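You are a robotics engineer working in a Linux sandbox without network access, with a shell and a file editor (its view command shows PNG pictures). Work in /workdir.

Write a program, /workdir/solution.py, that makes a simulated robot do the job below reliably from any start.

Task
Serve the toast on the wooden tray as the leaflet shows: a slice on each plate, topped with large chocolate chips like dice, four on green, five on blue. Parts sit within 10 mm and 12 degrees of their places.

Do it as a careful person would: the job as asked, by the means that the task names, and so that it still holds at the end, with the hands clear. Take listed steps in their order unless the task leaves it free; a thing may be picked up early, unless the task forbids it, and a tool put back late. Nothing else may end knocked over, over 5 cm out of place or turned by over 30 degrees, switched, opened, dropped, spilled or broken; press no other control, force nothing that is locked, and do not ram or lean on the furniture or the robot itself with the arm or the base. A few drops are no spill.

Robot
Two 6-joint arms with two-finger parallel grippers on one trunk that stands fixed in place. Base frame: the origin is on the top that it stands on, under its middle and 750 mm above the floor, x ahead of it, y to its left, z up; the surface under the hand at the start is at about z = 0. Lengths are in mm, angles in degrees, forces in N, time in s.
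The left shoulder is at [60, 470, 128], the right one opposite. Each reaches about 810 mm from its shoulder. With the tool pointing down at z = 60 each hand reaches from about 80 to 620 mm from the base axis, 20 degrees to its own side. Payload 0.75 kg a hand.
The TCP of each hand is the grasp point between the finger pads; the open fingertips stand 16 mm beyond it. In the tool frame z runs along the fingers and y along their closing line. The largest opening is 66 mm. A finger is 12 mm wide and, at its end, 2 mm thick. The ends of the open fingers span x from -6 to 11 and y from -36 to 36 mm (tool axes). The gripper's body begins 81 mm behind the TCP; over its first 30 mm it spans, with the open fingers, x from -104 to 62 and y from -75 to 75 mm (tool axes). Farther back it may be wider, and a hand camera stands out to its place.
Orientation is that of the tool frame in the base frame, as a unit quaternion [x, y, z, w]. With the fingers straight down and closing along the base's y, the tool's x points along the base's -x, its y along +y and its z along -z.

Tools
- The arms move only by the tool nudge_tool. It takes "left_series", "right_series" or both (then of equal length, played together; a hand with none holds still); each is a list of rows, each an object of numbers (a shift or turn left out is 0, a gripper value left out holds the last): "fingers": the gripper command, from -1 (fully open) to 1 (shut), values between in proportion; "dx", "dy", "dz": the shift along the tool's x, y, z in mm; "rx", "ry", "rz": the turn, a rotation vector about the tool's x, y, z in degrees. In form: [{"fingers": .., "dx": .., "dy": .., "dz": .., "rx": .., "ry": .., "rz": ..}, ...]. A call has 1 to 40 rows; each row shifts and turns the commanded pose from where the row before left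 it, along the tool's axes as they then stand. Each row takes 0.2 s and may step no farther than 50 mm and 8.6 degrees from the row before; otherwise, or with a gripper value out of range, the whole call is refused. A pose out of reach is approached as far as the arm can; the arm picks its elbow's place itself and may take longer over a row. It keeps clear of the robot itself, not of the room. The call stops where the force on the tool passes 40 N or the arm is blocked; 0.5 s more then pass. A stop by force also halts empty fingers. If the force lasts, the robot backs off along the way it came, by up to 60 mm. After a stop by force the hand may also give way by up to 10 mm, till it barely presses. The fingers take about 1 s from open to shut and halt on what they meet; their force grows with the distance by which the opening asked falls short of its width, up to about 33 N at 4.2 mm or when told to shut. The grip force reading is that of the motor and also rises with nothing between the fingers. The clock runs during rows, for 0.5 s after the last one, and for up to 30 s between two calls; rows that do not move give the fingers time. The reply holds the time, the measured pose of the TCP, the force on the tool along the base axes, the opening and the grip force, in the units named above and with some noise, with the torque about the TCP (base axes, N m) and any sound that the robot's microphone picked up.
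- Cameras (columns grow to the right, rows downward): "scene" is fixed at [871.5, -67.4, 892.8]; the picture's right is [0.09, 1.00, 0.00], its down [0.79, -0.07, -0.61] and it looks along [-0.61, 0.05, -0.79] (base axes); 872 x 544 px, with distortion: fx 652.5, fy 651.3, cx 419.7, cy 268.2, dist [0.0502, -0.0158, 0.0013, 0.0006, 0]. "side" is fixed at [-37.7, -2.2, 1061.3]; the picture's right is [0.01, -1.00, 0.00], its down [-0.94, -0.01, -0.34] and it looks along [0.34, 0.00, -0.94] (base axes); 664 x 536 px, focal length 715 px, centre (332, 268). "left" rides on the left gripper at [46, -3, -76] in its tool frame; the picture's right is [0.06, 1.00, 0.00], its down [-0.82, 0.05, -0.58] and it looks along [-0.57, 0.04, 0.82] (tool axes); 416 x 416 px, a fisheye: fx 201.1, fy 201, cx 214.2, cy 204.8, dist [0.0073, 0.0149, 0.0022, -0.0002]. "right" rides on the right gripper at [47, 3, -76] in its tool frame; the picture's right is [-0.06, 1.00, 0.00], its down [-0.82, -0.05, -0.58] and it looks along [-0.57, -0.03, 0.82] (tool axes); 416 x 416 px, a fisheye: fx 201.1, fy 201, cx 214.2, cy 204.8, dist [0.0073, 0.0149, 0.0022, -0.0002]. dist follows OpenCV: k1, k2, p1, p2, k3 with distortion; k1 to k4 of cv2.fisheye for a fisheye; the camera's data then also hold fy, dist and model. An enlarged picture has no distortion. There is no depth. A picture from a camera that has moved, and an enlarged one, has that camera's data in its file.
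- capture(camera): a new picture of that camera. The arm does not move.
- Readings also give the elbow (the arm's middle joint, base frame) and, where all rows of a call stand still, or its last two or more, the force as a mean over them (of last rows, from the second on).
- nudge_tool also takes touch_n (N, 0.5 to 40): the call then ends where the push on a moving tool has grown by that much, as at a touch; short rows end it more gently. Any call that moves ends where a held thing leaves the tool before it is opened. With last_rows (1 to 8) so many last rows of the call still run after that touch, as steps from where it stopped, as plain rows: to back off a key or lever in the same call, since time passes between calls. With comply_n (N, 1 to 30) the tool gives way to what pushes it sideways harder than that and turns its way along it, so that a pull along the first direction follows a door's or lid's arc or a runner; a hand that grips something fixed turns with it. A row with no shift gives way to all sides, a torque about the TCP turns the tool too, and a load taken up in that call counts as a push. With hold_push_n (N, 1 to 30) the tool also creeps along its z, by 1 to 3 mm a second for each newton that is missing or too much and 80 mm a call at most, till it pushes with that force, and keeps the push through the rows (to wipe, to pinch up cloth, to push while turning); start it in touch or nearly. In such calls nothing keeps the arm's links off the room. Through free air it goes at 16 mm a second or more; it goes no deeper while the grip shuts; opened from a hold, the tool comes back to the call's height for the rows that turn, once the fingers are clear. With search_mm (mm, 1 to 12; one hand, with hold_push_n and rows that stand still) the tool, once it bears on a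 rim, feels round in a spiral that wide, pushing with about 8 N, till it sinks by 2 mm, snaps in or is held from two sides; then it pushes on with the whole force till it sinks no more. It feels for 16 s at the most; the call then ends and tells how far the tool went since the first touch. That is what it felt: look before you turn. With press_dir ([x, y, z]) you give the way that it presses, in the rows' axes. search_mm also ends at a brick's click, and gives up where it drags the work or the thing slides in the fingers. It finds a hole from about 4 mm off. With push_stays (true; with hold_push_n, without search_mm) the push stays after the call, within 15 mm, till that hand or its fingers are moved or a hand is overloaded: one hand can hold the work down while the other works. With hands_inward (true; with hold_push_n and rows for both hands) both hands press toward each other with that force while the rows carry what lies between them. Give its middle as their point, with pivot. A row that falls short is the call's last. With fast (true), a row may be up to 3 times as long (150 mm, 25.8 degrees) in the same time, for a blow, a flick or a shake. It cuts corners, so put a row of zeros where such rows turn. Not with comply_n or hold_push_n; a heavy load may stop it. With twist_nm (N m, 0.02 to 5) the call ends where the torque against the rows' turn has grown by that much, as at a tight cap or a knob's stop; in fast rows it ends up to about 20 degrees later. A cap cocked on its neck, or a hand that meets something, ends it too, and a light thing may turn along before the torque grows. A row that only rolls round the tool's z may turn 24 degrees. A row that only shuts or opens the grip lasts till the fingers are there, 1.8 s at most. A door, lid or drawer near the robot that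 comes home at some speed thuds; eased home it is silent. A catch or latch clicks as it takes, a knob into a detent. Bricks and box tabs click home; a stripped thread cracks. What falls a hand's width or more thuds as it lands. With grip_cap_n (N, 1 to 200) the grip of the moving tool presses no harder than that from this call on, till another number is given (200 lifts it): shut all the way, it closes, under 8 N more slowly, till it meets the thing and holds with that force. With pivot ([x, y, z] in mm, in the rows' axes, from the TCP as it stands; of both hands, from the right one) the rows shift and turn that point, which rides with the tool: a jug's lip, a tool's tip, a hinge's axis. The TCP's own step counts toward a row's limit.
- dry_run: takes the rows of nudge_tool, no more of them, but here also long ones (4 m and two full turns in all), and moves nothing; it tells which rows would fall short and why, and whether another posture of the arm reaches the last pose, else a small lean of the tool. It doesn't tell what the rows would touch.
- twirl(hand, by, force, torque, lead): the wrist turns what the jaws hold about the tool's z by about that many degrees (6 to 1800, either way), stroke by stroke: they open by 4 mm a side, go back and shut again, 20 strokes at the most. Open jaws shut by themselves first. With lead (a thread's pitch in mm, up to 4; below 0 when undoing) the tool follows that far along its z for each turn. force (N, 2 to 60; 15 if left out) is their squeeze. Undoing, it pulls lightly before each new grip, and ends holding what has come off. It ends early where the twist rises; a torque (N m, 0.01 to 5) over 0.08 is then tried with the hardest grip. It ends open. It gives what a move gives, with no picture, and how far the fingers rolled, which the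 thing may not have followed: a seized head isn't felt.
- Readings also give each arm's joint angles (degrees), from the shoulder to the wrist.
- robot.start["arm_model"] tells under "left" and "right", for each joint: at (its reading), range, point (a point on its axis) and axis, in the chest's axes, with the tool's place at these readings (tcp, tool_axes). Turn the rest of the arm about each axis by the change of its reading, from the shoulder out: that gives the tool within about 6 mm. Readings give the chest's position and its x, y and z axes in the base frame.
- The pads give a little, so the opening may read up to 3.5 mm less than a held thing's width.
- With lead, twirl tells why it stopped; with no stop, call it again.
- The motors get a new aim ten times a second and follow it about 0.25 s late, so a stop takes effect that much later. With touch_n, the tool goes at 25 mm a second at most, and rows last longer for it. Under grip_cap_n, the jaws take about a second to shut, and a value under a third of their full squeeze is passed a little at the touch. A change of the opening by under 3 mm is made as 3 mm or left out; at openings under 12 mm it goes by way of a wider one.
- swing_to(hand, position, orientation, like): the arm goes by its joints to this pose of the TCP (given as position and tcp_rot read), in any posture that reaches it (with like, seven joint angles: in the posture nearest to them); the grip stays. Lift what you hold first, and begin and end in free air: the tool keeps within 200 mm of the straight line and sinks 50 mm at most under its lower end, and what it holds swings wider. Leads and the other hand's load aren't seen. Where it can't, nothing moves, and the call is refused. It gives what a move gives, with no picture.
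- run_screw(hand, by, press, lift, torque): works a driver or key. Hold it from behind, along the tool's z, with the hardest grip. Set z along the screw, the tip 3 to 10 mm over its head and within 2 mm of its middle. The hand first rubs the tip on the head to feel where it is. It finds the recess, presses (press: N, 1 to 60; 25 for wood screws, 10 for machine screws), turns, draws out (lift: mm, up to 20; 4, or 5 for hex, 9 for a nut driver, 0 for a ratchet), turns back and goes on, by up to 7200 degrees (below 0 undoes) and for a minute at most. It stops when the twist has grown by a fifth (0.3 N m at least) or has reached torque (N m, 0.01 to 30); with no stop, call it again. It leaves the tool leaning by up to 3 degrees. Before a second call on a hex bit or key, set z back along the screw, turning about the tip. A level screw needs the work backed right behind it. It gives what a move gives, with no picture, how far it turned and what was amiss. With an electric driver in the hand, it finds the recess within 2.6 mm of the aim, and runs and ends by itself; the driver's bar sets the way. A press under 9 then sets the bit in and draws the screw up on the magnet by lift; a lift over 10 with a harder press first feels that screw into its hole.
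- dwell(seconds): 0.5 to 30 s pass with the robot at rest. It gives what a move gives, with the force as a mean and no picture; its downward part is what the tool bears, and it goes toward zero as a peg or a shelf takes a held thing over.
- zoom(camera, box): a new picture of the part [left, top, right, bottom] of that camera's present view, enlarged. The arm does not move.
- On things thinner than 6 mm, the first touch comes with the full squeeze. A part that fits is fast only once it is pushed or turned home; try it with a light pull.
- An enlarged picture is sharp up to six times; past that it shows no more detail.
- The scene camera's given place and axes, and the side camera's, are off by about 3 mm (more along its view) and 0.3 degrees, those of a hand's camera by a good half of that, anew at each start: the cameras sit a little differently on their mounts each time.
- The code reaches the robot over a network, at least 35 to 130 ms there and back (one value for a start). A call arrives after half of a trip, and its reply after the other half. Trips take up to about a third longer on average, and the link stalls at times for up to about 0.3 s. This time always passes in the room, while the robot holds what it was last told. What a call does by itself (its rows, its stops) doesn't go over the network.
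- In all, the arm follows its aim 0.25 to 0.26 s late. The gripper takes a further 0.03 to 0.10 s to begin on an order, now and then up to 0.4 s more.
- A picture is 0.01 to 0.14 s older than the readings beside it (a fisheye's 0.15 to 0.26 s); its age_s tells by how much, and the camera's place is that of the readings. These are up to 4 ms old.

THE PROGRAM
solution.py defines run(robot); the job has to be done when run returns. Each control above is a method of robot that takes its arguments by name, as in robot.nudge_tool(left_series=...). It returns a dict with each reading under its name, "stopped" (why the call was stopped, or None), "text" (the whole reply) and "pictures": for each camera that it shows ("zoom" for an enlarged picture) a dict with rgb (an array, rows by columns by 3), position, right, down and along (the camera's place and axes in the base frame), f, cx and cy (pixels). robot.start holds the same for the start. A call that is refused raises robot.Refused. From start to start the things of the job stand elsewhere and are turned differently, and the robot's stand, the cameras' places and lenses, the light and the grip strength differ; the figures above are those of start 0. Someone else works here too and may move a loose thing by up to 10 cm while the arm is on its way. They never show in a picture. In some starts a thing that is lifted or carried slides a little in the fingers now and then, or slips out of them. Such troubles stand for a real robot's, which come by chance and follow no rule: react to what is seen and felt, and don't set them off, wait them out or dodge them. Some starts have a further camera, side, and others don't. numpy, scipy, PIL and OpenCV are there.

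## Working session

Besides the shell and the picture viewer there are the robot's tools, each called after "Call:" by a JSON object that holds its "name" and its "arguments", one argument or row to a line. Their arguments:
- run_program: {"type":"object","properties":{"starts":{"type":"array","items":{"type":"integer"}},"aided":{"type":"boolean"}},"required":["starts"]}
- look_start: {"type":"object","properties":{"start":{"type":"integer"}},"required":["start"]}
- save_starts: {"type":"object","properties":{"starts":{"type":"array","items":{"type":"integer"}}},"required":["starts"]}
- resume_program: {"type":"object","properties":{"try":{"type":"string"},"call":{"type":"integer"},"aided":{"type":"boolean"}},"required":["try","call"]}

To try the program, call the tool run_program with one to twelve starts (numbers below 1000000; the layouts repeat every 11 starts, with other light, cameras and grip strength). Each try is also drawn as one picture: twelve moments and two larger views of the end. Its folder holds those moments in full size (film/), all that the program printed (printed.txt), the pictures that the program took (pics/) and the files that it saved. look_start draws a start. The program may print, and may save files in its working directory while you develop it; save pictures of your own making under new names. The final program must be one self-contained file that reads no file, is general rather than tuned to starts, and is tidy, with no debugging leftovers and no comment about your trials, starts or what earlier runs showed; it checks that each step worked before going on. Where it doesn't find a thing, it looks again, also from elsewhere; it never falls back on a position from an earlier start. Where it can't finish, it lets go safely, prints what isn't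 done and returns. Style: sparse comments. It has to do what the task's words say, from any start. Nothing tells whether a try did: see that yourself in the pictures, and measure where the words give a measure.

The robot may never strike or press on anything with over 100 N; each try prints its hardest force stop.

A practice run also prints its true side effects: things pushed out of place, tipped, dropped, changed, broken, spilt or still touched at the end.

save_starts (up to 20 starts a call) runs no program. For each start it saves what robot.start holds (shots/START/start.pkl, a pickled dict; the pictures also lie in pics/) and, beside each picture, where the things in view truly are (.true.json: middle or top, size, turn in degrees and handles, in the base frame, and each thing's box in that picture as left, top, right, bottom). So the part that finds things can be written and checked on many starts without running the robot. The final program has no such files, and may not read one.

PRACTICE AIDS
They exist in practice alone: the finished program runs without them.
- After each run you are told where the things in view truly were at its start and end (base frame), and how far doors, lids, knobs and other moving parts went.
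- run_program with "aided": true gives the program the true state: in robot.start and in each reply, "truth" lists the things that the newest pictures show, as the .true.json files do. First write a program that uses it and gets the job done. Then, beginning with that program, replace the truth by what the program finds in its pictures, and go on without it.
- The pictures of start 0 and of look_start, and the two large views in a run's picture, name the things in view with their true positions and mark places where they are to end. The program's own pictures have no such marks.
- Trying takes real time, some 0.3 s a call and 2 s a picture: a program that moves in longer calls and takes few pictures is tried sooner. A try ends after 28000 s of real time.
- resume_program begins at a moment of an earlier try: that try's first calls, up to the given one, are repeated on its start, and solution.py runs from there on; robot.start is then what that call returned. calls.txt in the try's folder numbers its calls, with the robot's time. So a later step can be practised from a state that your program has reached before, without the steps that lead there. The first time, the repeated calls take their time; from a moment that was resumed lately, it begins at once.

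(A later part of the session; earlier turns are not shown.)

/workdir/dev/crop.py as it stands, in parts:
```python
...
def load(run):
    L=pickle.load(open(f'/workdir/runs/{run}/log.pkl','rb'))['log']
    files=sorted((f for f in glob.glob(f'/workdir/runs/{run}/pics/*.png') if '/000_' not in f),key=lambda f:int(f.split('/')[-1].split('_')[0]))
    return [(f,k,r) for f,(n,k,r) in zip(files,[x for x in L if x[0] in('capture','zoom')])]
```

```bash
cd /workdir && sed -n 400,650p src/70_job.py; cat dev/hooks.py dev/talk.py dev/xgrip.py
```

```text
        arm, (touch, outward) = self.approach(toast, lambda: best(plans()), PUSH_OPENING)
        self.see(arm.camera, toast)
        start, end = stroke(touch, outward)
        arm.arrive(up(start, 12), 1.5)
        arm.slide(up(start, 2), 6)
        arm.slide(end, 3)
        arm.slide(up(move(*4 * toast.at()[:3, :3] @ outward) @ arm.at(), 4), 6)
        pushed = untwist(inv(toast.at()) @ self.slice_place(name))
        toast.put(toast.at() @ twist(0.7 * pushed), toast.play, self.tray)
        self.inspect(arm, toast)

    def set_slice(self, name):
        toast = self.served.get(name)
        if self.slice_miss(name) < 4:
            self.push_slice(name)
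        else:
            if not toast or not toast.held():
                self.pick_slice(name, [toast] if toast else self.rack.filled())
            self.lay_slice(name)

    def check_slices(self):
        for toast in self.served.values():
            self.examine(self.chip_arm(), toast)

    # Chips

    def chip_arm(self):
        """The arm by the dish, with the other one out of its way."""
        arm = min(self.arms, key=lambda arm: norm((arm.base - self.dish.at())[:3, 3]))
        self.station(REST, [self.other(arm)])
        return arm

    def chip_place(self, name, spot):
        """In the slice's frame: between the place on the tray and the one on the slice."""
        planned = apply(inv(self.served[name].at()) @ self.plate_place(name), (*spot, SLICE_ON_PLATE))
        return np.r_[spot + at_most(4, (planned[:2] - spot) / 2), Slice.floor]

    def chip_miss(self, name, spot):
        if self.slice_miss(name) == math.inf:
            return math.inf
        misses = [norm(chip - self.chip_place(name, spot)) for chip in self.served[name].chips]
        return min(misses, default=math.inf) / TOLERANCE

    def spare_chips(self, name, spot):
        """Chips that hold no other place, stray ones first."""
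        for surface in [*self.served.values(), *self.plates.values(), self.tray, self.table, self.dish]:
            taken = [self.chip_place(n, s) for n, toast in self.served.items() if toast is surface
                     for s in CHIP_PLACES[n] if (n, s) != (name, spot)]
            for chip in surface.chips:
                if all(norm(chip - place) > TOLERANCE for place in taken):
                    yield surface, chip

    def chip_options(self, arm, surface, point, grip, headings=range(0, 360, 15)):
        """The fingertips may brush what is served, though they had better not."""
        served = (self.tray, *self.plates.values(), *self.served.values())
        strict, room = (Room(self, arm, CHIP_OPENING, (GROUND, surface, *more)) for more in ((), served))
        others = [apply(surface.at(), chip) for chip in surface.chips if norm(chip - point) > 8]
        point = apply(surface.at(), point)
        options = []
        for heading in headings:
            tool = move(*point) @ Rz(heading) @ grip
            if ease := room.ease(up(tool, 5), up(tool, 45)):
                tips = apply(tool, np.vstack(finger_pair(CHIP_OPENING, [5])))
                gap = min([norm(tips - other).min() - 8 for other in others]
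                          + [8, strict.clearance(arm.joints(up(tool, 3))) - SAFE_GAP])
                options.append(Option(ease * math.exp(gap / 2.5 - 3.2), up(tool, 45), up(tool, 45),
                                      Rz(heading) @ grip))
        return options

    def plan_chip(self, source, target):
        plans = []
        for arm, lean in itertools.product(self.arms, (0, 12, 24, 36)):
            grip = chip_grip(lean)
            picks, places = (self.chip_options(arm, *spot, grip) for spot in (source, target))
            plan = self.transfer(arm, self.chip, picks, places)
            plans.append(plan._replace(merit=plan.merit * (1 - lean / 50) ** 2))
        return best(plans)

    def hunt_chips(self):
        """Look for chips step by step, first closely and then all over the table."""
        for surface in (self.dish, *self.served.values(), *self.plates.values()):
            yield self.inspect(self.chip_arm(), surface)
        for views, _ in self.tour():
            for surface in (*self.plates.values(), self.tray, self.table, self.dish):
                yield self.sight_strays(views, surface)

    def pick_chip(self, name, spot):
        if not any(self.spare_chips(name, spot)):
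            for _ in self.hunt_chips():
                if any(self.spare_chips(name, spot)):
                    break
        self.chip_arm()
        surface, chip = next(self.spare_chips(name, spot), (None, None))
        if not surface:
            raise Trouble('no spare chip is to be seen')
        target = self.served[name], self.chip_place(name, spot)
        self.grip_chip(surface, chip, self.plan_chip((surface, chip), target))

    def grip_chip(self, surface, chip, plan):
        if not plan.merit:
            raise Trouble('the chip cannot be reached')
        arm, grip = plan.arm, plan.pick.terms
        self.station(REST, [self.other(arm)])
        self.go(arm, plan.pick.before, CHIP_OPENING)
        self.sight_chips(self.see(arm.camera, surface), surface)
        surface.chips.sort(key=lambda other: norm(other - chip))
        surface.toppled = []
        if not surface.chips or norm(surface.chips[0] - chip) > 12:
            raise Trouble('the chip is not where it was')
        foot = move(*apply(surface.at(), surface.chips.pop(0)))
        arm.arrive(up(foot @ grip, 14), 1.2)
        arm.slide(up(foot @ grip, 5))
        if arm.force[2] > 5:
            raise Trouble('the fingers have come down on something')
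        arm.fingers(21)
        arm.lower(foot @ grip)
        self.pinch(arm, self.chip, (8, 19), force=6)
        self.chip.put(foot, np.zeros(6), arm)
        arm.grip = plan.place.terms
        self.lift(arm, 45)

    def lay_chip(self, toast, point):
        arm = self.chip.parent
        grip = self.carry(arm, self.chip_options(arm, toast, point, arm.grip))
        self.see(arm.camera, toast)
        tool = move(*apply(toast.at(), point)) @ grip
        arm.arrive(up(tool, 9), 1.2)
        arm.slide(up(tool, 2), 6)
        arm.fingers(CHIP_OPENING)
        arm.load = None
        self.chip.put(tool, np.zeros(6))
        self.inspect(arm, toast)

    def set_chip(self, name, spot):
        if not self.chip.held():
            self.pick_chip(name, spot)
        self.lay_chip(self.served[name], self.chip_place(name, spot))

    def plan_righting(self, toast, chip, heading):
        """Grip it leaning one way and let it go leaning the other, so that it falls on its foot."""
        plans = []
        for arm, roll in itertools.product(self.arms, (0, 180)):
            picks, places = [], []
            for lean in range(0, 50, 8):
                for options, way, headings in ((picks, -1, [heading]), (places, 1, range(0, 360, 15))):
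                    grip = move(2 * way + 1) @ waist_grip(way * lean, roll)
                    options += [option._replace(ease=option.ease ** 0.5 * math.exp(lean / 15))
                                for option in self.chip_options(arm, toast, chip, grip, headings)]
            plans.append(self.transfer(arm, self.chip, picks, places))
        return best(plans)

    def right_chip(self, toast, chip, heading):
        if not self.chip.held():
            self.station(REST)
            self.grip_chip(toast, chip, self.plan_righting(toast, chip, heading))
        self.lay_chip(toast, chip)

    # The whole

    def end_merit(self, end):
        """How well the arms can serve with the tray taken this way round; its ends are alike."""
        self.end = end
        standing = {name: plate.rest for name, plate in self.plates.items()}
        merits = []
        for name, plate in self.plates.items():
            merits.append(self.plan_plate(name).merit)
            plate.rest = self.plate_place(name) @ inv(plate.at()) @ plate.rest
        merits += [best(self.plan_slice(name, t) for t in self.rack.slices).merit for name in standing]
        for name, plate in self.plates.items():
            plate.rest = standing[name]
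        as_pictured = self.plate_place('green')[0, 1] > 0.7
        return min(merits) * (3 if as_pictured else 1)

    def goals(self):
        """What is to be done, in the leaflet's order."""
        for name in PLATE_PLACES:
            yield Goal(f'{name} plate on the tray', self.plate_miss(name), 0.35,
                       functools.partial(self.set_plate, name))
        for name in PLATE_PLACES:
            yield Goal(f'slice on the {name} plate', self.slice_miss(name), 0.6,
                       functools.partial(self.set_slice, name))
        for name, spots in CHIP_PLACES.items():
            for number, spot in enumerate(spots, 1):
                yield Goal(f'chip {number} on {name}', self.chip_miss(name, spot), 0.6,
                           functools.partial(self.set_chip, name, spot))
        for name, toast in self.served.items():
            for chip, heading in toast.toppled:
                yield Goal(f'chips upright on {name}', math.inf, 0,
                           functools.partial(self.right_chip, toast, chip, heading))

    def next_goal(self):
        """A part is held to well under the tolerance at first, and less strictly with each attempt."""
        for goal in self.goals():
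            limit = min(0.8, goal.limit + 0.1 * self.attempts[goal.text])
            if goal.miss > min(0.88, limit + 0.2 * (goal.text in self.accepted)):
                self.accepted.discard(goal.text)
                return goal
            self.accepted.add(goal.text)
        return None

    def prepare(self):
        for arm in self.arms:
            self.sight_fingers(self.view(arm.camera))
        self.survey()
        blue, green = sorted(self.plates.values(), key=lambda plate: np.median(plate.hues))
        self.plates = {'green': green, 'blue': blue}
        for name, plate in self.plates.items():
            plate.name = name + ' plate'
        self.station(REST)
        self.end = max((0, 180), key=self.end_merit)

    def work(self):
        goal = self.next_goal()
        while goal:
            self.attempts[goal.text] += 1
            if self.attempts[goal.text] > ATTEMPTS:
                raise Trouble(f'no success with: {goal.text}')
            try:
                goal.step()
            except (Trouble, self.robot.Refused) as trouble:
                print(f'{goal.text}: {trouble}; looking again')
                for arm in self.arms:
                    with contextlib.suppress(Trouble):
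                        self.withdraw(arm)
                self.survey()
            if not any(arm.load for arm in self.arms):
                goal = self.next_goal()

    def serve(self):
        self.prepare()
        while self.next_goal():
            self.work()
            self.check_slices()


def run(robot):
    job = Job(robot)
    try:
        job.serve()
    except (Trouble, robot.Refused) as trouble:
        print(f'Stopped: {trouble}')
    for arm in job.arms:
        with contextlib.suppress(Trouble, robot.Refused):
            job.let_go(arm)
            job.station(REST, [arm])
    undone = [goal.text for goal in job.goals() if goal.miss > 1]
    print('Not done: ' + ', '.join(undone) if undone else 'The toast is served.')


# ---- development hooks
import faulthandler, pickle, traceback
np.set_printoptions(precision=1, suppress=True, linewidth=220)
_plain_run = run
class _Recorder:
    def __init__(s, robot):
        s.robot, s.start, s.Refused, s.log, s.truth, s.t, s.n = robot, robot.start, robot.Refused, [], robot.start.get('truth'), 0, 0
    def __getattr__(s, name):
        def call(**kw):
            if len(s.log) > 2500: raise RuntimeError('too many calls')
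            try: r = getattr(s.robot, name)(**kw)
            except s.robot.Refused as e:
                print('REFUSED', name, e); s.log.append((name, kw, e.args)); raise
            d = {k: v for k, v in r.items() if k != 'pictures'}
            d['pictures'] = {c: {k: v for k, v in p.items() if k != 'rgb'} for c, p in (r.get('pictures') or {}).items()}
            s.log.append((name, kw, d)); s.t = r.get('time_s', s.t)
            if d['pictures']: s.truth = r.get('truth'); s.n += 1
            else: s.last = r
            if r.get('stopped'): print('STOPPED', len(s.log), r['stopped'])
            for line in r['text'].split('\n'):
                if 'sound' in line.lower() or 'heard' in line.lower(): print('SOUND', len(s.log), line)
            return r
        return call
def true_of(robot, key, near):
    c = [t for t in (robot.truth or []) if key in t['name']]
    return min(c, key=lambda t: norm(np.array(t['centre']) - near)) if c else None
def tell(scene, thing, note=''):
    T = thing.at(); c = apply(T, (thing.hulls[0].min(0) + thing.hulls[0].max(0)) / 2); t = true_of(scene.robot, {'rack': 'stand'}.get(thing.name, thing.name), c)
    s = f'[{len(scene.robot.log)} p{scene.robot.n} {scene.robot.t:.0f}s] {note} {thing.name} {c} yaw {bearing(T[:, 0]):.0f} tilt {tilt(T):.0f}'
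    if t: s += f" | true {t['centre']} yaw {t['yaw']} tilt {t['tilt']} z {t['foot_top_z']}"
    print(s)
def run(robot):
    faulthandler.dump_traceback_later(2400, exit=True)
    rec = _Recorder(robot)
    try: _plain_run(rec)
    except Exception as e: print('CRASH', repr(e), [f'{f.name}:{f.lineno}' for f in traceback.extract_tb(e.__traceback__)[-5:]])
    finally:
        faulthandler.cancel_dump_traceback_later()
        print('calls', len(rec.log), 'pics', rec.n, 'time', rec.t)
        if 'JOB' not in globals():
            with open('log.pkl', 'wb') as f: pickle.dump(dict(start=robot.start, log=rec.log), f)


SPY = 0
_diag = open('diag.txt' if 'JOB' not in globals() else '/tmp/diag.txt', 'w')
def note(*a, **k): print(*a, **k, file=_diag, flush=True)


def _wrap(cls, name, before=None, after=None):
    f = getattr(cls, name)
    def g(s, *a, **k):
        if before: before(s, *a, **k)
        r = f(s, *a, **k)
        if after: after(s, r, *a, **k)
        return r
    setattr(cls, name, g)
def _at(s): return f'[{len(s.robot.log)} p{s.robot.n}]'
def _true(s, key, name, spot=(0, 0)):
    place = s.plate_place(name); tr = true_of(s.robot, 'tray', np.zeros(3)); t = true_of(s.robot, key, apply(place, (*spot, 15)))
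    if not tr or not t: return ''
    yaw = tr['yaw'] + 180 * (abs(wrap(tr['yaw'] - bearing(place[:, 0]))) > 90)
    p = apply(inv(move(*tr['centre'][:2]) @ Rz(yaw) @ move(PLATE_PLACES[name] + spot[0], spot[1])), t['centre'])
    return f"T {p[:2]} z{t['foot_top_z'][0]:.0f}-{t['foot_top_z'][1]:.0f} y{wrap(t['yaw'] - yaw):.0f} t{t['tilt']}"
def _looked(s, r, cam):
    bad = [t.name for t, v in r[1].items() if v is False and not t.held()]
    if bad: note(_at(s), cam.name, 'misses', bad)
_wrap(Scene, 'look', after=_looked)
_wrap(Scene, 'refit', after=lambda s, r, v, t, fit, *a: r is not fit and note(_at(s), 'refit', t.name, f'{fit.support:.2f}->{r.support:.2f}'))
_wrap(Hands, 'pinch', after=lambda s, r, arm, t, *a, **k: note(f'{arm.side[0]} op {arm.opening}/{arm.squeeze}', end=' '))
_wrap(Hands, 'carry', after=lambda s, r, arm, p: note(f'-> {arm.opening}/{arm.squeeze} h{wrap(bearing(arm.at()[:, 2]) - bearing(s.plate_place("blue")[:, 0])):.0f} l{180 - tilt(arm.at()):.0f}', end=' '))
_wrap(Job, 'set_plate', after=lambda s, r, n: note(_at(s), n, (inv(s.plate_place(n)) @ s.plates[n].at())[:3, 3], _true(s, n, n)))
def _seen(s, r, cam, *needed):
    if cam.parent and not cam.parent.load and 14 < cam.parent.opening < 17.5 and not needed:
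        n = min(s.plates, key=lambda n: norm(s.plates[n].at()[:3, 3] - apply(cam.parent.at(), (0, 0, 80))))
        note('open', -s.plate_offset(n), _true(s, n, n), end=' ')
_wrap(Hands, 'see', after=_seen)
_wrap(Job, 'set_slice', after=lambda s, r, n: note(_at(s), 'slice', untwist(inv(up(s.plate_place(n), SLICE_ON_PLATE)) @ s.served[n].at()), _true(s, 'slice', n, (0, 2.7))))
def _chip(s, r, n, spot):
    c = min(s.served[n].chips, key=lambda c: norm(c - s.chip_place(n, spot)), default=np.zeros(3))
    note(_at(s), 'chip', f'm{s.chip_miss(n, spot):.2f}', apply(inv(s.plate_place(n)) @ s.served[n].at(), c)[:2] - spot, _true(s, 'chip', n, spot))
_wrap(Job, 'set_chip', after=_chip)

import pickle
_exam = []
def _inspected(s, view, arm, surface, *a):
    if a and 'JOB' not in globals():
        t = true_of(s.robot, 'slice', surface.at()[:3, 3]); into = inv(arm.camera.at()) @ surface.at()
        off = (apply(surface.at(), (0, 2.7, 0)) - t['centre']) * [1, 1, 0] if t else 0
        _exam.append(dict(pic=view.lens, into=into, white=arm.camera.white, n=len(_exam) // 3, S=surface.at(), chips=[(c, true_of(s.robot, 'chip', apply(surface.at(), c) - off)) for c in s.chips_in(view, surface)[0]]))
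        with open('exam.pkl', 'wb') as f: pickle.dump(_exam, f)
_wrap(Hands, 'inspect', after=_inspected)
_wrap(Hands, 'examine', after=lambda s, r, arm, t: note(_at(s), 'examine', [(c[:2].round(), round(h)) for c, h in t.toppled], 'true', [(c[:2].round(), u['tilt']) for c, u in _exam[-1]['chips'] if u and u['tilt'] > 10]))
_wrap(Job, 'right_chip', after=lambda s, r, t, c, h: note(_at(s), 'righted', (true_of(s.robot, 'chip', apply(t.at(), c)) or {}).get('tilt'), min(t.chips, key=lambda o: norm(o - c)) - c))

_lay = Job.lay_slice
def _lay_slice(s, name):
    arm = s.served[name].parent; order = arm.order; out = []
    def spy(rows, **k):
        r = order(rows, **k)
        if arm.at()[2, 3] < 150 and norm((arm.at() - s.slice_place(name))[:2, 3]) < 90:
            s.robot.capture(camera='scene'); P = s.slice_place(name)[:3, 3]; H = Rz(-bearing(arm.at()[:, 2]))
            H = Rz(-bearing(s.slice_place(name)[:, 0]) - 90 * round((bearing(arm.at()[:, 2]) - bearing(s.slice_place(name)[:, 0])) / 90))
            t, p = true_of(s.robot, 'slice', P), true_of(s.robot, name, P)
            if t and p: out.append(f"   {arm.opening:.0f} tip {apply(H, apply(arm.at(), TIP) - P).round()} c {apply(H, t['centre'] - P).round()} t{min(t['tilt'], 180 - t['tilt'])} foot {t['foot_top_z'][0]} pl {apply(H, p['centre'] - P)[:2].round()}")
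        return r
    arm.order = spy
    try: _lay(s, name)
    finally: del arm.order; note('\n' + '\n'.join(out))
if SPY: Job.lay_slice = _lay_slice

_jobs = []
_wrap(Job, 'prepare', before=lambda s: _jobs.append(s))
_run0 = run
def run(robot):
    _run0(robot)
    s = _jobs[0]; th = {}
    for c in s.fixed + [a.camera for a in s.arms]:
        robot.capture(camera=c.name)
        for t in robot.truth or []: th[t['name'], tuple(t['centre'])] = t
    th = list(th.values()); get = lambda k, p: min((t for t in th if k in t['name']), key=lambda t: norm(np.subtract(t['centre'], p)))
    if not th: return
    tr = get('tray', 0); yaw = tr['yaw'] + 180 * (abs(wrap(tr['yaw'] - bearing(s.plate_place('blue')[:, 0]))) > 90); out = []
    for n, u in PLATE_PLACES.items():
        P = move(*tr['centre'][:2]) @ Rz(yaw) @ move(u); p = get(n, 0); t = get('slice', apply(P, (0, 0, 23)))
        ty = t['yaw'] + 180 * (t['tilt'] > 90); S = move(*t['centre'][:2]) @ Rz(ty) @ move(y=-2.7)
        cs = [(get('chip', apply(S, (*q, 35))), q) for q in CHIP_PLACES[n]]
        d = lambda t, T, q=(0, 0): norm(apply(inv(T), t['centre'])[:2] - q)
        out.append(f"plate {d(p, P):.1f} slice {d(t, P, (0, 2.7)):.1f}/{d(p, S):.1f} y{wrap(ty - yaw):.0f} z{t['centre'][2]:.0f} chips {max(d(c, P, q) for c, q in cs):.1f}/{max(d(c, S, q) for c, q in cs):.1f} t{max(c['tilt'] for c, q in cs)}")
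    print('END', ' | '.join(out))

def run(robot):
    job = Job(robot)
    for arm in job.arms: job.sight_fingers(job.view(arm.camera))
    job.survey(); job.station(REST)
    job.slice_places = lambda arm, *a: [Option(1, arm.at(), None, None)]
    def grips(arm, W):
        for ask in (12.6, 12.2, 11.95, 11.8, 11.6):
            print(f'\n{W} {ask}:', end=' ')
            for k in range(10):
                arm.fingers(W); arm.fingers(ask, 200); s = [(arm.opening, arm.squeeze)]
                for n in (1, 5): arm.order([STILL] * n); s.append((arm.opening, arm.squeeze))
                f = np.array(s)[:, 1]; o = np.array(s)[:, 0]
                print(f'{o[-1]}/{f.mean():.0f}' if np.ptp(o) < .5 and np.ptp(f) < 2 else '>'.join(f'{a}/{b:.0f}' for a, b in s), end=' ')
        arm.fingers(30)
    todo = [30, 19]
    def pinch(arm, toast, *a):
        grips(arm, todo.pop(0)); arm.slide(back(arm.at(), 70))
        toast.put(toast.at(), np.zeros(6)); toast.known = True
        raise Trouble
    job.pinch = pinch
    for _ in range(2):
        try: job.pick_slice('green', job.rack.filled())
        except Trouble as e: print(e)
```

```bash
cd /workdir && ls runs | tail -22 && for d in runs/038_*; do echo == $d; cut -c1-420 $d/printed.txt | head -30; done
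```

```text
032_start22
032_start24
032_start31
032_start32
032_start33
032_start34
033_start20
034_start31
035_start35
035_start36
035_start37
035_start38
036_start39
036_start40
036_start41
036_start42
037_start12
037_start29
037_start40
038_start29
038_start40
038_start41
== runs/038_start29

30 12.6: 12.9/0 12.9/0 12.9/0 12.9/0 12.9/0 12.9/0 12.9/0 12.9/0 12.9/0 12.9/0 
30 12.2: 12.5/1 12.5/0 12.5/0 12.5/0 12.5/0 12.5/0 12.5/0 12.5/0 12.5/0 12.5/0 
30 11.95: 12.1/1 12.5/0 10.5/4 12.1/1 12.1/0 12.1/0 12.1/0 12.1/0 12.1/0 12.1/0 
30 11.8: 12.1/0 12.1/0 12.1/0 12.1/0 12.1/0 12.1/0 12.1/0 12.1/0 12.1/0 12.1/0 
30 11.6: 12.1/0 12.1/0 12.1/0 12.1/0 12.1/0 12.1/0 12.1/0 12.1/0 12.1/0 12.1/0 

19 12.6: 12.9/0 12.9/0 12.9/0 12.9/0 12.9/0 12.9/0 12.9/0 12.9/0 12.9/0 12.9/0 
19 12.2: 12.5/1 12.5/0 12.5/0 12.5/0 12.5/0 12.5/0 12.5/0 12.5/0 12.5/0 12.5/0 
19 11.95: 12.1/1 12.5/1 10.9/4 12.1/1 12.1/0 12.1/0 12.1/0 12.1/0 12.1/0 12.1/0 
19 11.8: 12.1/0 12.1/0 12.1/0 12.1/0 12.1/0 12.1/0 12.1/0 12.1/0 12.1/0 12.1/0 
19 11.6: 12.1/0 12.1/0 12.1/0 12.1/0 12.1/0 12.1/0 12.1/0 12.1/0 12.1/0 12.1/0 
calls 437 pics 14 time 562.4
== runs/038_start40

30 12.6: 12.9/0 12.9/0 12.9/0 12.9/0 12.9/0 12.9/0 12.9/0 12.9/0 12.9/0 12.9/0 
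30 12.2: 12.5/1 12.5/0 12.5/0 12.5/0 12.5/0 12.5/0 12.5/0 12.5/0 12.5/0 12.5/0 
30 11.95: 12.2/1 8.7/11>11.8/0>11.8/0 11.8/0 11.8/0 11.8/0 11.8/0 11.8/0 12.2/0 12.2/0 12.2/0 
30 11.8: 12.2/0 12.2/0 12.2/0 12.2/0 12.2/0 12.2/0 12.2/0 12.2/0 12.2/0 12.2/0 
30 11.6: 12.2/0 12.2/0 12.2/0 12.2/0 12.2/0 12.2/0 12.2/0 12.2/0 12.2/0 12.2/0 

19 12.6: 12.9/0 12.9/0 12.9/0 12.9/0 12.9/0 12.9/0 12.9/0 12.9/0 12.9/0 12.9/0 
19 12.2: 12.5/1 12.5/0 12.5/0 12.5/0 12.5/0 12.5/0 12.5/0 12.5/0 12.5/0 12.5/0 
19 11.95: 12.2/1 11.8/0 11.8/0 11.8/0 12.2/0 12.2/0 12.2/0 12.2/0 12.2/0 12.2/0 
19 11.8: 12.2/0 12.2/0 12.2/0 12.2/0 12.2/0 12.2/0 12.2/0 12.2/0 12.2/0 12.2/0 
19 11.6: 12.2/0 12.2/0 12.2/0 12.2/0 12.2/0 12.2/0 12.2/0 12.2/0 12.2/0 12.2/0 
calls 437 pics 14 time 542.8
== runs/038_start41

30 12.6: 13.0/0 13.0/0 13.0/0 13.0/0 13.0/0 13.0/0 13.0/0 13.0/0 13.0/0 13.0/0 
30 12.2: 12.3/1 12.5/1 12.5/0 12.5/0 12.5/0 12.5/0 12.5/0 12.5/0 12.5/0 12.5/0 
30 11.95: 12.0/1 12.2/1 12.3/1 10.4/5 10.4/5 10.4/5 10.4/5 10.4/5 10.4/5 10.5/4 
30 11.8: 11.8/1 12.0/0 12.0/0 12.0/0 12.0/0 12.0/0 12.0/0 12.0/0 12.0/0 12.0/0 
30 11.6: 12.0/0 12.0/0 12.0/0 12.0/0 12.0/0 12.0/0 12.0/0 12.0/0 12.0/0 12.0/0 

19 12.6: 13.0/0 13.0/0 13.0/0 13.0/0 13.0/0 13.0/0 13.0/0 13.0/0 13.0/0 13.0/0 
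19 12.2: 12.3/1 12.5/1 12.5/0 12.5/0 12.5/0 12.6/0 12.6/0 12.6/0 12.6/0 12.6/0 
19 11.95: 12.0/1 12.2/1 12.3/1 10.5/4 11.8/1 12.2/1 12.3/1 10.4/5 10.4/5 10.4/5 
19 11.8: 11.8/1 12.1/1 10.4/5 11.7/1 12.1/0 12.1/0 12.1/0 12.1/0 12.1/0 12.1/0 
19 11.6: 12.1/0 12.1/0 12.1/0 12.1/0 12.1/0 12.1/0 12.1/0 12.1/0 12.1/0 12.1/0 
calls 437 pics 14 time 579.4
```

```bash
cd /workdir && cat dev/toastgrips.py dev/exam.py dev/load.py dev/mock.py dev/replay.py dev/xtopple.py
```

```text
import pickle,glob,sys,numpy as np
for f in sorted(sum((glob.glob(f'/workdir/runs/{p}*/log.pkl') for p in sys.argv[1:]),[])):
    L=pickle.load(open(f,'rb'))['log']; out=[]; on=None; mx=0
    for n,k,r in L:
        if n!='nudge_tool' or not isinstance(r,dict): continue
        h='left' if 'left_series' in k else 'right'; rows=k[h+'_series']; mx=max(mx,r[h+'_gripper_force'])
        if 'fingers' in rows[0]:
            o=33*(1-rows[0]['fingers']); on=h if 8<o<12 else None
            if on: out.append(f'| {o:.1f}:')
        if on==h: out.append(('^' if len(rows)>2 else '')+f"{r[h+'_opening']}/{r[h+'_gripper_force']}")
        if on==h and len(rows)>2: on=None
    print(f.split('/')[-2][:3],f.split('/')[-2][9:],round(mx),*out)
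exec(open('/workdir/dev/load.py').read())
class Cam:
    def __init__(s,d): s.white=d['white']
def groups(pats):
    G=collections.defaultdict(list)
    for f in sorted(sum((glob.glob(f'/workdir/runs/{p}*/exam.pkl') for p in pats),[])):
        for d in pickle.load(open(f,'rb')):
            v=View(Cam(d),d['pic'])
            for c,t in d['chips']:
                if t: G[f.split('/')[-2],d['n'],tuple(t['centre']),t['tilt']].append((v,d['into']@move(*c)))
    return G
def crop(v,pose):
    p=v.pixels(apply(pose,grid(np.arange(-16,16,.33),np.arange(-16,16,.33),[4]))).reshape(97,97,2)
    return np.uint8(255*(cv2.remap(v.lens['rgb'],np.float32(p[...,0]),np.float32(p[...,1]),cv2.INTER_CUBIC)/255)**.7)
if __name__=='__main__':
    G=groups(sys.argv[1:]); S={}
    for k,g in G.items():
        m=np.sqrt(np.mean([chip_misfits(*a) for a in g],0)); S[k]=(m[0]-m[1:].min(),m[0],len(g))
    up_=sorted((k for k in S if k[3]<30),key=lambda k:-S[k][0]); tp=[k for k in S if k[3]>=30]
    print(len(up_),'up',np.round(100*np.percentile([S[k][0] for k in up_],[0,50,90,100])),'rms',np.round(100*np.percentile([S[k][1] for k in up_],[0,50,90,100])),'views',collections.Counter(S[k][2] for k in S))
    for k in tp+up_[:3]: print(k,np.round(np.array(S[k])*100))
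    show=list({k[::2]:k for k in tp}.values())[:6]+up_[:6]
    ims=[np.vstack([crop(*a) for a in (G[k]*3)[:3]]) for k in show]
    cv2.imwrite('/workdir/pics/m.png',np.hstack(ims)[...,::-1])
import glob,pickle,json,sys,time
for _f in sorted(glob.glob('/workdir/src/*.py')): exec(compile(open(_f).read(),_f,'exec'))
np.set_printoptions(precision=1, suppress=True, linewidth=220)
time.sleep=lambda s:None
def truth(s):
    th={}
    for f in glob.glob(f'/workdir/shots/{s}/pics/*.true.json'):
        for t in json.load(open(f))['things']: th[(t['name'],tuple(t['centre']))]=t
    return list(th.values())
class Shot:
    Refused=Exception
    def __init__(s,n): s.start=pickle.load(open(f'/workdir/shots/{n}/start.pkl','rb'))
    def capture(s,camera): return s.start
def overlay(scene,view,k=1,mask=True):
    im=np.ascontiguousarray(view.lens['rgb']).copy()
    im=cv2.resize(im,None,fx=k,fy=k,interpolation=cv2.INTER_CUBIC)
    into=inv(view.camera.at())
    for t in scene.things:
        if t.known:
            for h in t.shapes():
                b=apply(into@t.at(),h)
                if unit(b)[:,2].max()>.1:
                    for u in view.pixels(silhouette(b,4)[0]):
                        u=np.int32(np.round((u+.5)*k-.5))
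                        if 0<=u[0]<im.shape[1] and 0<=u[1]<im.shape[0]: cv2.circle(im,tuple(map(int,u)),1 if k>1 else 0,(255,0,255),-1)
    if mask:
        m=cv2.resize(scene.robot_mask(view,0),None,fx=k,fy=k,interpolation=cv2.INTER_NEAREST)
        im[(m>0)&(cv2.erode(m,np.ones((3,3)))==0)]=(0,255,0)
    return im
def sheet(ims,cols,name='/workdir/pics/m.png',scale=1):
    h=max(i.shape[0] for i in ims); w=max(i.shape[1] for i in ims)
    S=np.zeros((h*((len(ims)+cols-1)//cols),w*cols,3),np.uint8)
    for n,i in enumerate(ims): S[n//cols*h:n//cols*h+i.shape[0],n%cols*w:n%cols*w+i.shape[1]]=i
    if scale!=1: S=cv2.resize(S,None,fx=scale,fy=scale,interpolation=cv2.INTER_AREA)
    cv2.imwrite(name,S[...,::-1])
"""kinematic mock: perfect beliefs, no pictures"""
exec(open('/workdir/dev/load.py').read())
def _follow(a,path,opening=None,**k):
    a.q=np.array(path[-1]); a.weight=torques(a.q); a.rows+=len(path)
    if opening is not None: a.opening=opening
    m=min(map(joint_room,path))
    if m<-5: print('   joint limit',a.side,round(m),a.q)
def _fingers(a,opening,force=None): a.opening=opening or {200:3,5:9}.get(force,14); a.squeeze=3
Arm.force=np.zeros(3); Arm.relax=lambda a:None; Arm.hold=lambda a:3; Arm.follow=_follow; Arm.fingers=_fingers; Arm.sync=lambda a:None; Arm.rows=0
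Scene.look=lambda s,c:(None,{t:True for t in s.things})
LAY=[((255,17,22),(122,290),(201,-276),(373,320,-109),(482,-259),(473,85)),((281,12,83),(158,305),(148,-307),(377,327,-94),(531,-251),(473,142)),((287,28,177),(172,271),(150,-197),(400,239,-90),(497,-375),(538,-11)),((260,-45,4),(208,301),(278,-294),(426,239,-122),(478,-271),(545,60)),((273,-42,-170),(206,325),(242,-360),(424,167,-104),(457,-321),(522,0)),((269,9,-15),(179,287),(166,-261),(438,263,-106),(439,-389),(520,-14)),((274,-12,1),(163,277),(263,-298),(457,202,-94),(481,-380),(537,-28)),((286,20,174),(214,306),(147,-254),(403,265,-84),(448,-286),(527,82)),((245,0,-90),(18,178),(123,-274),(360,281,-94),(362,-290),(476,28)),((242,9,90),(222,350),(62,-269),(398,302,-85),(379,-348),(480,25)),((266,-14,21),(173,266),(243,-429),(433,266,-107),(501,-343),(535,15))]
def world(n):
    j=Job(Shot(n)); L=LAY[n%11]
    for th,c,dy in zip((j.tray,j.plates['green'],j.plates['blue'],j.rack,j.dish,j.leaflet),L,(0,0,0,90,0,0)):
        th.put(move(*c[:2])@Rz((c+(0,))[2]+dy),np.zeros(6)); th.known=True
    for a in j.arms:
        (x,y,z),h,l=REST; a.follow([a.joints(aimed((x,y*a.sign,z),h,l))])
    return j
Arm.order=Arm.send=lambda *a,**k:None
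"""python3 dev/replay.py RUN [x-file] : re-run the program on a run's recorded replies"""
exec(open('/workdir/dev/load.py').read())
class Replay:
    replay=True
    class Refused(Exception): pass
    def __init__(s,d):
        L=pickle.load(open(f'{d}/log.pkl','rb')); s.start=L['start']; s.log=L['log']; s.i=0
        s.files=sorted((f for f in glob.glob(f'{d}/pics/*.png') if '/000_' not in f),key=lambda f:int(f.split('/')[-1].split('_')[0])); k=0
        for name,kw,r in s.log:
            if isinstance(r,dict) and r['pictures']: r['file']=s.files[k] if k<len(s.files) else None; k+=1; r['pic']=k
    def __getattr__(s,name):
        def call(**kw):
            pic=name in('capture','zoom')
            if pic:
                while s.i<len(s.log) and s.log[s.i][0] not in('capture','zoom'):
                    if isinstance(s.log[s.i][2],dict):
                        for a in JOB[0].arms: a.read(s.log[s.i][2])
                    s.i+=1
            if s.i>=len(s.log): raise SystemExit('log ends')
            n,k,r=s.log[s.i]
            if not pic and n in('capture','zoom'): return dict(s.lastmove,stopped=None)
            s.i+=1
            if isinstance(r,tuple): raise s.Refused(*r)
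            if pic:
                if k['camera']!=kw['camera']: raise SystemExit(f'diverged at {s.i}')
                r=dict(r,pictures={c:dict(p,rgb=cv2.imread(r['file'])[...,::-1]) for c,p in r['pictures'].items()})
            else: s.lastmove=r
            return r
        return call
JOB=[]; IMS={}
_i=Scene.__init__
def _init(s,r): JOB.append(s); _i(s,r)
Scene.__init__=_init
_v=Scene.view; _last=[]
def flush(s):
    for n,v in _last:
        if not WANT or n in WANT: im=overlay(s,v); cv2.putText(im,str(n),(4,16),0,.55,(255,255,0),2); IMS[n]=im
    _last.clear()
def _view(s,c):
    v=_v(s,c); _last.append((s.robot.n,v)); return v
Scene.view=_view
_s=Arm.send
def _send(a,*p,**k): flush(JOB[0]); return _s(a,*p,**k)
Arm.send=_send
def parse(a): return [n for p in a.split(',') for n in (range(int(p.split('-')[0]),int(p.split('-')[-1])+1))]
if __name__=='__main__':
    WANT=parse(sys.argv[2])
    for f in sys.argv[3:]+['/workdir/dev/hooks.py']: exec(compile(open(f).read(),f,'exec'))
    try: run(Replay('/workdir/runs/'+sys.argv[1]))
    except SystemExit as e: print(e)
    flush(JOB[0]); ims=[cv2.resize(i,(416,260),interpolation=cv2.INTER_AREA) if i.shape[1]>416 and any(j.shape[1]==416 for j in IMS.values()) and len(IMS)>4 else i for i in IMS.values()]
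    if ims: sheet(ims,4 if max(i.shape[1] for i in ims)==416 else 2)

_n = [0]; _lc = Job.lay_chip; _pc = Job.plan_chip
TOP = (1, 3, 5, 8)
def _plan_chip(s, source, target):
    if _n[0] + 1 not in TOP: return _pc(s, source, target)
    plans = []
    for arm, a, b in itertools.product([s.chip_arm()], (36, 24), (48, 40)):
        G = aimed((0, 0, 9), 0, b, 180) @ move(z=4) @ move(*-TIP)
        p = s.transfer(arm, s.chip, s.chip_options(arm, *source, chip_grip(a)), s.chip_options(arm, *target, G))
        plans.append(p._replace(merit=p.merit ** .3 * math.exp((a + b) / 10)))
    return best(plans) if best(plans).merit else _pc(s, source, target)
def _lay_chip(s, toast, point):
    _n[0] += 1; _lc(s, toast, point)
Job.lay_chip = _lay_chip; Job.plan_chip = _plan_chip
```

```bash
cd /workdir && for d in runs/037_*; do echo == $d; cut -c1-900 $d/printed.txt | head -14; done; python3 dev/toastgrips.py 026 027 028 029 032 035 036 | cut -c1-260
```

```text
== runs/037_start12
11.4 11.6 1.5N hand [ 0.6 -1.2 22.6] [351.0, 328.0, 89.0] 90 1.5
11.4 11.6 1.4N hand [-1.5 -0.  21.8] [349.0, 328.0, 88.0] 90 1.6
11.6 12.2 1.1N hand [-1.  -1.5 25.4] [349.0, 324.0, 93.0] 90 1.3
11.6 10.6 4.5N hand [-0.2  0.2 23.2] [350.0, 324.0, 91.0] 90 5.1
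11.7 11.9 1.0N hand [-0.2  0.  23. ] [350.0, 324.0, 91.0] 90 0.6
11.8 11.9 0.0N hand [-0.6  0.5 23.3] [351.0, 321.0, 67.0] 89 0.0
11.9 12.2 0.5N hand [-1.   3.9 18.4] [351.0, 324.0, 63.0] 90 0.0

11.6/1.5>1.8 10.2/7.6>1.2 11.6/2.0>1.8 10.6/7.2>1.4 11.6/2.1>1.8 9.9/10.3>1.5 10.2/6.0>1.2 11.6/6.8>1.5 10.2/5.9>1.5 10.2/6.0>1.1 10.2/7.3>1.5 10.2/5.7>1.3 11.6/7.5>1.4 11.6/2.0>1.7 11.6/1.6>1.7 10.6/5.0>1.6 11.2/0.0>0.1 
calls 291 pics 21 time 360.8
== runs/037_start29
11.4 11.7 1.3N hand [-0.8  1.6 23.5] [377.0, 263.0, 91.0] 90 1.3
11.4 11.7 1.4N hand [-0.7  0.3 26. ] [377.0, 261.0, 92.0] 90 1.3
11.6 10.5 4.3N hand [ 1.4  0.2 21.5] [379.0, 260.0, 89.0] 90 4.5
11.6 10.9 3.7N hand [ 1.8  1.2 26.8] [380.0, 260.0, 92.0] 90 3.9
11.7 10.5 4.6N hand [-2.4 -1.9 23.9] [376.0, 256.0, 92.0] 91 4.6
11.8 12.1 1.1N hand [-0.9  0.4 24.9] [377.0, 259.0, 92.0] 90 1.2
11.9 12.1 0.0N hand [-0.2  0.4 24.9] [377.0, 258.0, 67.0] 90 0.2

10.5/6.6>1.5 11.3/0.1>0.1 
calls 179 pics 21 time 212.0
== runs/037_start40
11.4 11.8 1.3N hand [-1.   0.8 23.7] [376.0, 263.0, 91.0] 90 0.9
11.4 11.8 0.1N hand [-1.3  0.7 24.2] [377.0, 262.0, 67.0] 90 0.1
11.6 11.8 0.1N hand [-0.9  0.3 23.9] [377.0, 262.0, 67.0] 91 0.0
11.6 11.8 0.1N hand [-0.4 -0.9 24.4] [378.0, 262.0, 67.0] 90 0.0
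11.7 11.8 0.1N hand [-2.3 -0.1 23.7] [375.0, 261.0, 67.0] 90 0.0
11.8 11.8 0.1N hand [-1.1 -1.4 24.2] [375.0, 261.0, 67.0] 90 0.0
11.9 11.0 0.1N hand [-3.3  3.3  6.9] [370.0, 281.0, 50.0] 93 0.0

11.0/0.1>0.2 
calls 163 pics 21 time 191.7
026 0 34 | 11.4: 11.6/1.7 11.6/1.5 11.6/1.9 11.6/1.9 ^11.6/2.0 | 11.4: 11.6/1.9 11.6/2.0 11.6/2.7 11.6/2.0 ^11.6/1.6
026 10 34 | 11.4: 11.6/1.4 11.6/1.9 11.6/2.3 11.6/1.9 ^11.6/1.4 | 11.4: 11.6/1.8 11.6/1.6 11.6/1.8 11.6/2.4 ^11.6/2.2
026 2 34 | 11.4: 11.6/1.0 11.6/1.8 11.6/1.1 11.6/1.2 ^11.6/1.7 | 11.4: 10.0/5.3 11.6/1.0 11.6/0.6 11.6/1.0 | 11.1: 7.0/19.1 11.6/0.0 11.6/0.1 11.6/0.1 | 10.8: 10.4/0.1 10.4/0.1 10.4/0.1 10.4/0.0 | 10.5: 10.4/0.0 10.4/0.0 10.4/0.0 10.4/0.1 | 10.2: 10.4/0.2 10.4
026 4 25 | 11.4: 11.7/1.7 11.7/1.6 11.7/1.7 11.7/1.6 ^11.7/1.8
026 6 34 | 11.4: 11.6/2.0 11.6/1.3 11.6/1.7 11.6/2.1 ^11.6/1.4 | 11.4: 11.6/2.6 11.6/2.2 11.6/1.5 11.6/1.8 ^11.6/1.4
026 7 29 | 11.4: 11.6/2.0 11.6/1.6 11.6/2.1 11.6/1.3 ^11.6/1.7 | 11.4: 11.6/1.8 11.6/1.8 11.6/1.8 11.6/2.0 ^11.6/1.7
026 9 33 | 11.4: 11.5/1.9 11.5/1.4 11.5/1.7 11.5/1.3 ^11.5/1.6 | 11.4: 11.5/2.3 11.5/1.6 11.5/0.9 11.5/1.4 ^11.5/1.7
027 12 25 | 11.4: 11.9/0.6 11.6/1.3 11.6/1.6 11.6/1.4 ^11.6/1.2 | 11.4: 11.6/1.5 11.6/1.1 11.6/1.2 11.6/1.5 ^11.6/1.0
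027 14 33 | 11.4: 11.9/1.2 11.9/1.4 11.9/1.1 11.9/1.5 ^11.9/1.5 | 11.4: 10.3/6.5 11.7/1.8 11.7/1.7 11.7/1.4 ^11.7/2.0
027 16 30 | 11.4: 11.5/1.6 11.5/1.9 11.5/2.0 11.5/1.7 ^11.5/1.0 | 11.4: 11.5/1.8 11.5/2.2 11.5/1.8 11.5/1.7 ^11.5/1.4
027 19 34 | 11.4: 14.2/0.1 11.5/1.3 11.5/1.8 11.5/1.7 ^11.5/1.3 | 11.4: 11.5/1.6 11.5/1.6 11.5/1.7 11.5/1.6 ^11.5/1.6
027 4 24 | 11.4: 11.7/1.6 11.7/2.2 11.7/2.0 11.7/1.6 ^11.7/1.1 | 11.4: 11.7/1.4 11.7/1.2 11.7/1.0 11.7/1.8 ^11.7/1.5
027 7 29 | 11.4: 11.6/2.1 11.6/1.9 11.6/1.3 11.6/2.4 ^11.6/1.7 | 11.4: 11.6/2.1 11.6/1.9 11.6/1.4 11.6/2.0 ^11.6/1.9
028 12 26 | 11.4: 11.6/1.7 11.6/1.6 11.6/1.8 11.6/1.5 ^10.9/0.1
028 13 34 | 11.4: 10.2/6.0 11.7/1.4 11.7/1.3 11.7/1.2 ^11.7/1.1 | 11.4: 11.5/1.5 11.5/1.5 11.5/2.0 11.5/1.7 ^11.5/2.3
028 16 31 | 11.4: 11.5/1.7 11.5/1.2 11.5/1.7 11.5/1.9 ^11.5/1.0 | 11.4: 11.5/1.4 11.5/1.5 11.5/1.3 11.5/2.3 ^11.5/1.2
028 4 25 | 11.4: 11.7/1.2 11.7/1.8 11.7/1.6 11.7/1.8 ^11.7/2.1 | 11.4: 11.7/1.3 11.7/1.7 11.7/1.5 11.7/1.0 ^11.7/1.4
029 12 26 | 11.4: 11.9/0.9 11.2/1.2 11.6/1.8 11.6/1.9 ^11.6/1.2 | 11.4: 10.6/4.5 11.9/1.2 11.9/1.5 11.9/0.9 ^11.9/1.1
029 20 34 | 11.4: 10.2/5.5 11.6/1.4 11.6/1.8 11.6/1.7 ^11.6/1.7 | 11.4: 11.6/2.0 11.6/2.2 11.6/1.4 11.6/1.5 ^11.6/1.4
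029 21 34 | 11.4: 10.3/5.2 11.8/1.5 11.8/0.5 11.8/1.4 ^11.8/1.2 | 11.4: 11.5/1.8 11.5/1.3 11.5/1.9 11.5/1.4 ^11.5/2.3
029 22 34
029 23 34 | 11.4: 11.5/1.7 11.5/1.4 11.5/1.9 11.5/2.2 ^11.5/1.8 | 11.4: 11.5/1.4 11.5/1.4 11.5/1.1 11.5/1.8 ^11.5/1.4
029 24 33 | 11.4: 11.7/2.5 11.7/2.1 11.7/2.1 11.7/1.9 ^11.7/1.8 | 11.4: 11.7/1.6 11.7/2.1 11.7/2.1 11.7/1.8 ^11.7/2.4
029 25 26 | 11.4: 11.8/2.1 11.8/1.1 11.8/1.4 11.8/1.4 ^11.8/2.2 | 11.4: 11.2/8.2 11.8/1.5 11.5/1.9 11.5/2.2 ^11.5/1.8
029 26 34 | 11.4: 11.6/1.7 11.6/1.7 11.6/2.2 11.6/1.7 ^11.6/1.6 | 11.4: 10.2/5.5 11.6/1.5 11.6/0.9 11.6/1.6 ^11.6/2.0
029 27 26 | 11.4: 11.5/1.2 11.5/1.9 11.5/1.7 11.5/0.8 ^11.5/1.6 | 11.4: 11.5/1.5 11.5/1.2 11.5/1.3 11.5/1.5 ^11.5/1.2
029 28 29 | 11.4: 11.6/1.4 11.6/2.1 11.6/1.4 11.6/2.0 ^11.6/2.3 | 11.4: 11.6/2.0 11.6/1.8 11.6/1.4 11.6/1.7 ^11.6/0.9
029 29 24 | 11.4: 12.1/0.0 11.3/7.9 11.3/0.1 11.3/0.1 11.3/0.1 | 11.4: 11.3/0.1 11.3/0.0 11.3/0.0 11.3/0.1 | 11.1: 11.3/0.0 11.3/0.0 11.3/0.0 11.3/0.0 | 10.7: 10.5/0.1 10.5/0.0 10.5/0.0 10.5/0.2 | 10.2: 10.5/0.1 10.5/0.1 10.5/0.1 10.5/0.0 | 9.6: 9.8/1.7 9.8/1.
029 30 34 | 11.4: 11.5/1.4 11.5/1.5 11.5/1.3 11.5/1.5 ^11.5/1.7 | 11.4: 11.5/1.7 11.5/2.0 11.5/1.9 11.5/1.4 ^11.5/1.7
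032 0 34 | 11.4: 10.4/5.5 11.6/1.4 11.6/1.8 11.6/1.7 ^11.6/2.1 | 11.4: 11.6/2.3 11.6/1.4 11.6/1.9 11.6/1.4 ^11.6/1.2
032 21 34 | 11.4: 11.5/1.4 11.5/2.2 11.5/1.7 11.5/2.0 ^11.5/1.9 | 11.4: 11.5/2.3 11.5/1.9 11.5/2.1 11.5/1.2 ^11.5/2.1
032 22 33 | 11.4: 11.4/1.5 11.4/2.2 11.4/1.5 11.4/1.5 ^11.4/1.6 | 11.4: 10.3/5.5 11.8/1.4 11.8/1.9 11.8/1.6 ^11.8/1.3
032 24 34 | 11.4: 11.7/2.1 11.7/1.6 11.7/2.2 11.7/2.3 ^11.7/1.8 | 11.4: 11.7/2.3 11.7/1.7 11.7/2.6 11.7/1.9 ^11.4/1.7
032 31 34 | 11.4: 11.6/2.0 11.6/2.2 11.6/1.8 11.6/1.9 ^11.6/1.9 | 11.4: 11.6/1.7 11.6/1.8 11.6/1.8 11.6/1.2 ^11.6/1.9
032 32 32 | 11.4: 11.5/1.8 11.5/1.9 11.5/1.8 11.5/1.7 ^11.5/1.5 | 11.4: 10.2/5.0 11.7/1.9 11.7/1.5 11.7/1.3 ^11.7/1.1
032 33 34 | 11.4: 11.5/1.9 11.5/1.8 11.5/2.2 11.5/2.1 ^11.5/1.9 | 11.4: 11.5/1.5 11.5/1.5 11.5/1.5 11.5/2.1 ^11.5/2.0
032 34 27 | 11.4: 11.8/1.6 11.8/1.9 11.8/2.1 11.8/1.6 ^11.8/1.6 | 11.4: 11.8/1.5 11.8/1.4 11.8/1.4 11.8/2.0 ^11.8/1.9
035 35 32 | 11.4: 11.5/2.1 11.5/2.0 11.5/1.7 11.5/1.6 ^11.5/1.4 | 11.4: 11.5/1.2 11.7/0.6 11.7/1.1 11.7/1.6 ^11.7/1.8
035 37 26 | 11.4: 11.4/8.6 11.1/0.4 11.7/1.5 11.7/1.4 ^11.7/0.9 | 11.4: 12.0/1.7 12.0/0.9 12.0/1.0 12.0/1.2 ^12.0/1.8
035 38 25 | 11.4: 11.5/1.0 11.5/1.7 11.5/1.6 11.5/1.6 ^11.5/1.4 | 11.4: 10.7/6.4 13.9/0.0 11.7/1.0 11.7/1.3 ^11.7/1.1
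036 39 33
036 40 21 | 11.4: 11.8/1.2 11.8/1.0 11.8/1.6 11.8/1.1 ^11.8/1.5 | 11.4: 14.8/0.0 12.2/1.6 11.8/1.1 11.8/0.9 ^11.4/0.1
036 41 34 | 11.4: 11.4/1.6 11.4/1.4 11.4/1.5 11.4/1.5 ^11.4/1.6 | 11.4: 11.4/1.7 11.4/2.0 11.4/1.7 11.4/1.3 ^11.4/2.1
036 42 27 | 11.4: 11.6/8.4 11.9/1.5 11.9/1.9 11.9/1.2 ^11.9/1.2 | 11.4: 11.6/1.1 11.6/1.9 11.6/1.0 11.6/1.6 ^11.6/1.9
```

```bash
cd /workdir && cat > dev/gl.py <<'E'
import pickle,sys,glob
for f in sorted(sum((glob.glob(f'/workdir/runs/{p}*/log.pkl') for p in sys.argv[1:]),[])):
    L=pickle.load(open(f,'rb'))['log']; out=[]; last=None
    for n,k,r in L:
        if n!='nudge_tool' or not isinstance(r,dict): continue
        h='left' if 'left_series' in k else 'right'; rows=k[h+'_series']
        if 'fingers' in rows[0] and len(rows)<=2:
            o=33*(1-rows[0]['fingers']); out.append(f"{o:.4g}>{r[h+'_opening']}"+(f"/{r[h+'_gripper_force']:.0f}" if o<14 else '')+f"[{r['time_s']-last:.1f}]")
        last=r['time_s']
    print(f); print(' '.join(out[30:70]))
E
python3 dev/gl.py 038
```

```text
/workdir/runs/038_start29/log.pkl
30>29.6[1.2] 12.2>12.5/0[1.3] 30>29.6[1.2] 12.2>12.5/0[1.3] 30>29.6[1.2] 12.2>12.5/0[1.1] 30>29.6[1.2] 12.2>12.5/0[1.3] 30>29.6[1.4] 12.2>12.5/0[1.2] 30>29.6[1.1] 11.95>12.1/1[1.2] 30>30.0[1.2] 11.95>12.5/0[1.1] 30>30.4[1.2] 11.95>10.5/4[1.1] 30>29.6[1.2] 11.95>12.1/1[1.1] 30>30.0[1.2] 11.95>12.1/0[2.0] 30>30.0[1.2] 11.95>12.1/0[1.3] 30>30.0[1.2] 11.95>12.1/0[1.1] 30>30.0[1.2] 11.95>12.1/0[1.2] 30>30.0[1.1] 11.95>12.1/0[1.4] 30>30.0[1.1] 11.95>12.1/0[1.2] 30>30.0[1.1] 11.8>12.1/0[1.2] 30>30.0[1.1] 11.8>12.1/0[1.2] 30>30.0[1.1] 11.8>12.1/0[1.2] 30>30.0[1.1] 11.8>12.1/0[1.2] 30>30.0[1.2] 11.8>12.1/0[1.1]
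/workdir/runs/038_start40/log.pkl
30>29.6[1.2] 12.2>12.5/0[1.3] 30>29.6[1.1] 12.2>12.5/0[1.6] 30>29.6[1.2] 12.2>12.5/0[1.5] 30>29.6[1.1] 12.2>12.5/0[1.2] 30>29.6[1.1] 12.2>12.5/0[1.2] 30>29.6[1.2] 11.95>12.2/1[1.1] 30>30.0[1.1] 11.95>8.7/11[1.2] 30>30.0[1.2] 11.95>11.8/0[1.3] 30>30.0[1.3] 11.95>11.8/0[1.2] 30>30.0[1.3] 11.95>11.8/0[1.1] 30>30.0[1.2] 11.95>11.8/0[1.1] 30>30.0[1.3] 11.95>11.8/0[1.1] 30>30.0[1.2] 11.95>12.2/0[1.1] 30>30.0[1.1] 11.95>12.2/0[1.2] 30>30.0[1.1] 11.95>12.2/0[1.1] 30>30.0[1.2] 11.8>12.2/0[1.1] 30>30.0[1.3] 11.8>12.2/0[1.1] 30>30.0[1.2] 11.8>12.2/0[1.1] 30>30.0[1.1] 11.8>12.2/0[1.2] 30>30.0[1.1] 11.8>12.2/0[1.1]
/workdir/runs/038_start41/log.pkl
30>30.6[1.2] 12.2>12.5/0[1.2] 30>30.6[1.2] 12.2>12.5/0[5.7] 30>30.6[1.2] 12.2>12.5/0[1.2] 30>30.6[1.2] 12.2>12.5/0[1.2] 30>30.6[1.4] 12.2>12.5/0[1.2] 30>29.5[1.2] 11.95>12.0/1[1.1] 30>29.9[1.3] 11.95>12.2/0[1.2] 30>30.2[1.2] 11.95>12.3/0[1.1] 30>30.4[1.1] 11.95>10.4/5[1.2] 30>30.4[1.2] 11.95>10.4/5[1.1] 30>30.4[1.2] 11.95>10.4/5[1.6] 30>30.4[1.3] 11.95>10.4/5[1.2] 30>30.4[1.2] 11.95>10.4/5[1.3] 30>30.4[1.2] 11.95>10.4/5[1.2] 30>30.4[1.2] 11.95>10.5/4[1.5] 30>30.6[1.2] 11.8>11.8/1[1.3] 30>29.8[1.4] 11.8>12.0/0[1.7] 30>30.0[1.2] 11.8>12.0/0[1.2] 30>30.0[1.2] 11.8>12.0/0[1.3] 30>30.0[1.1] 11.8>12.0/0[1.2]
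```

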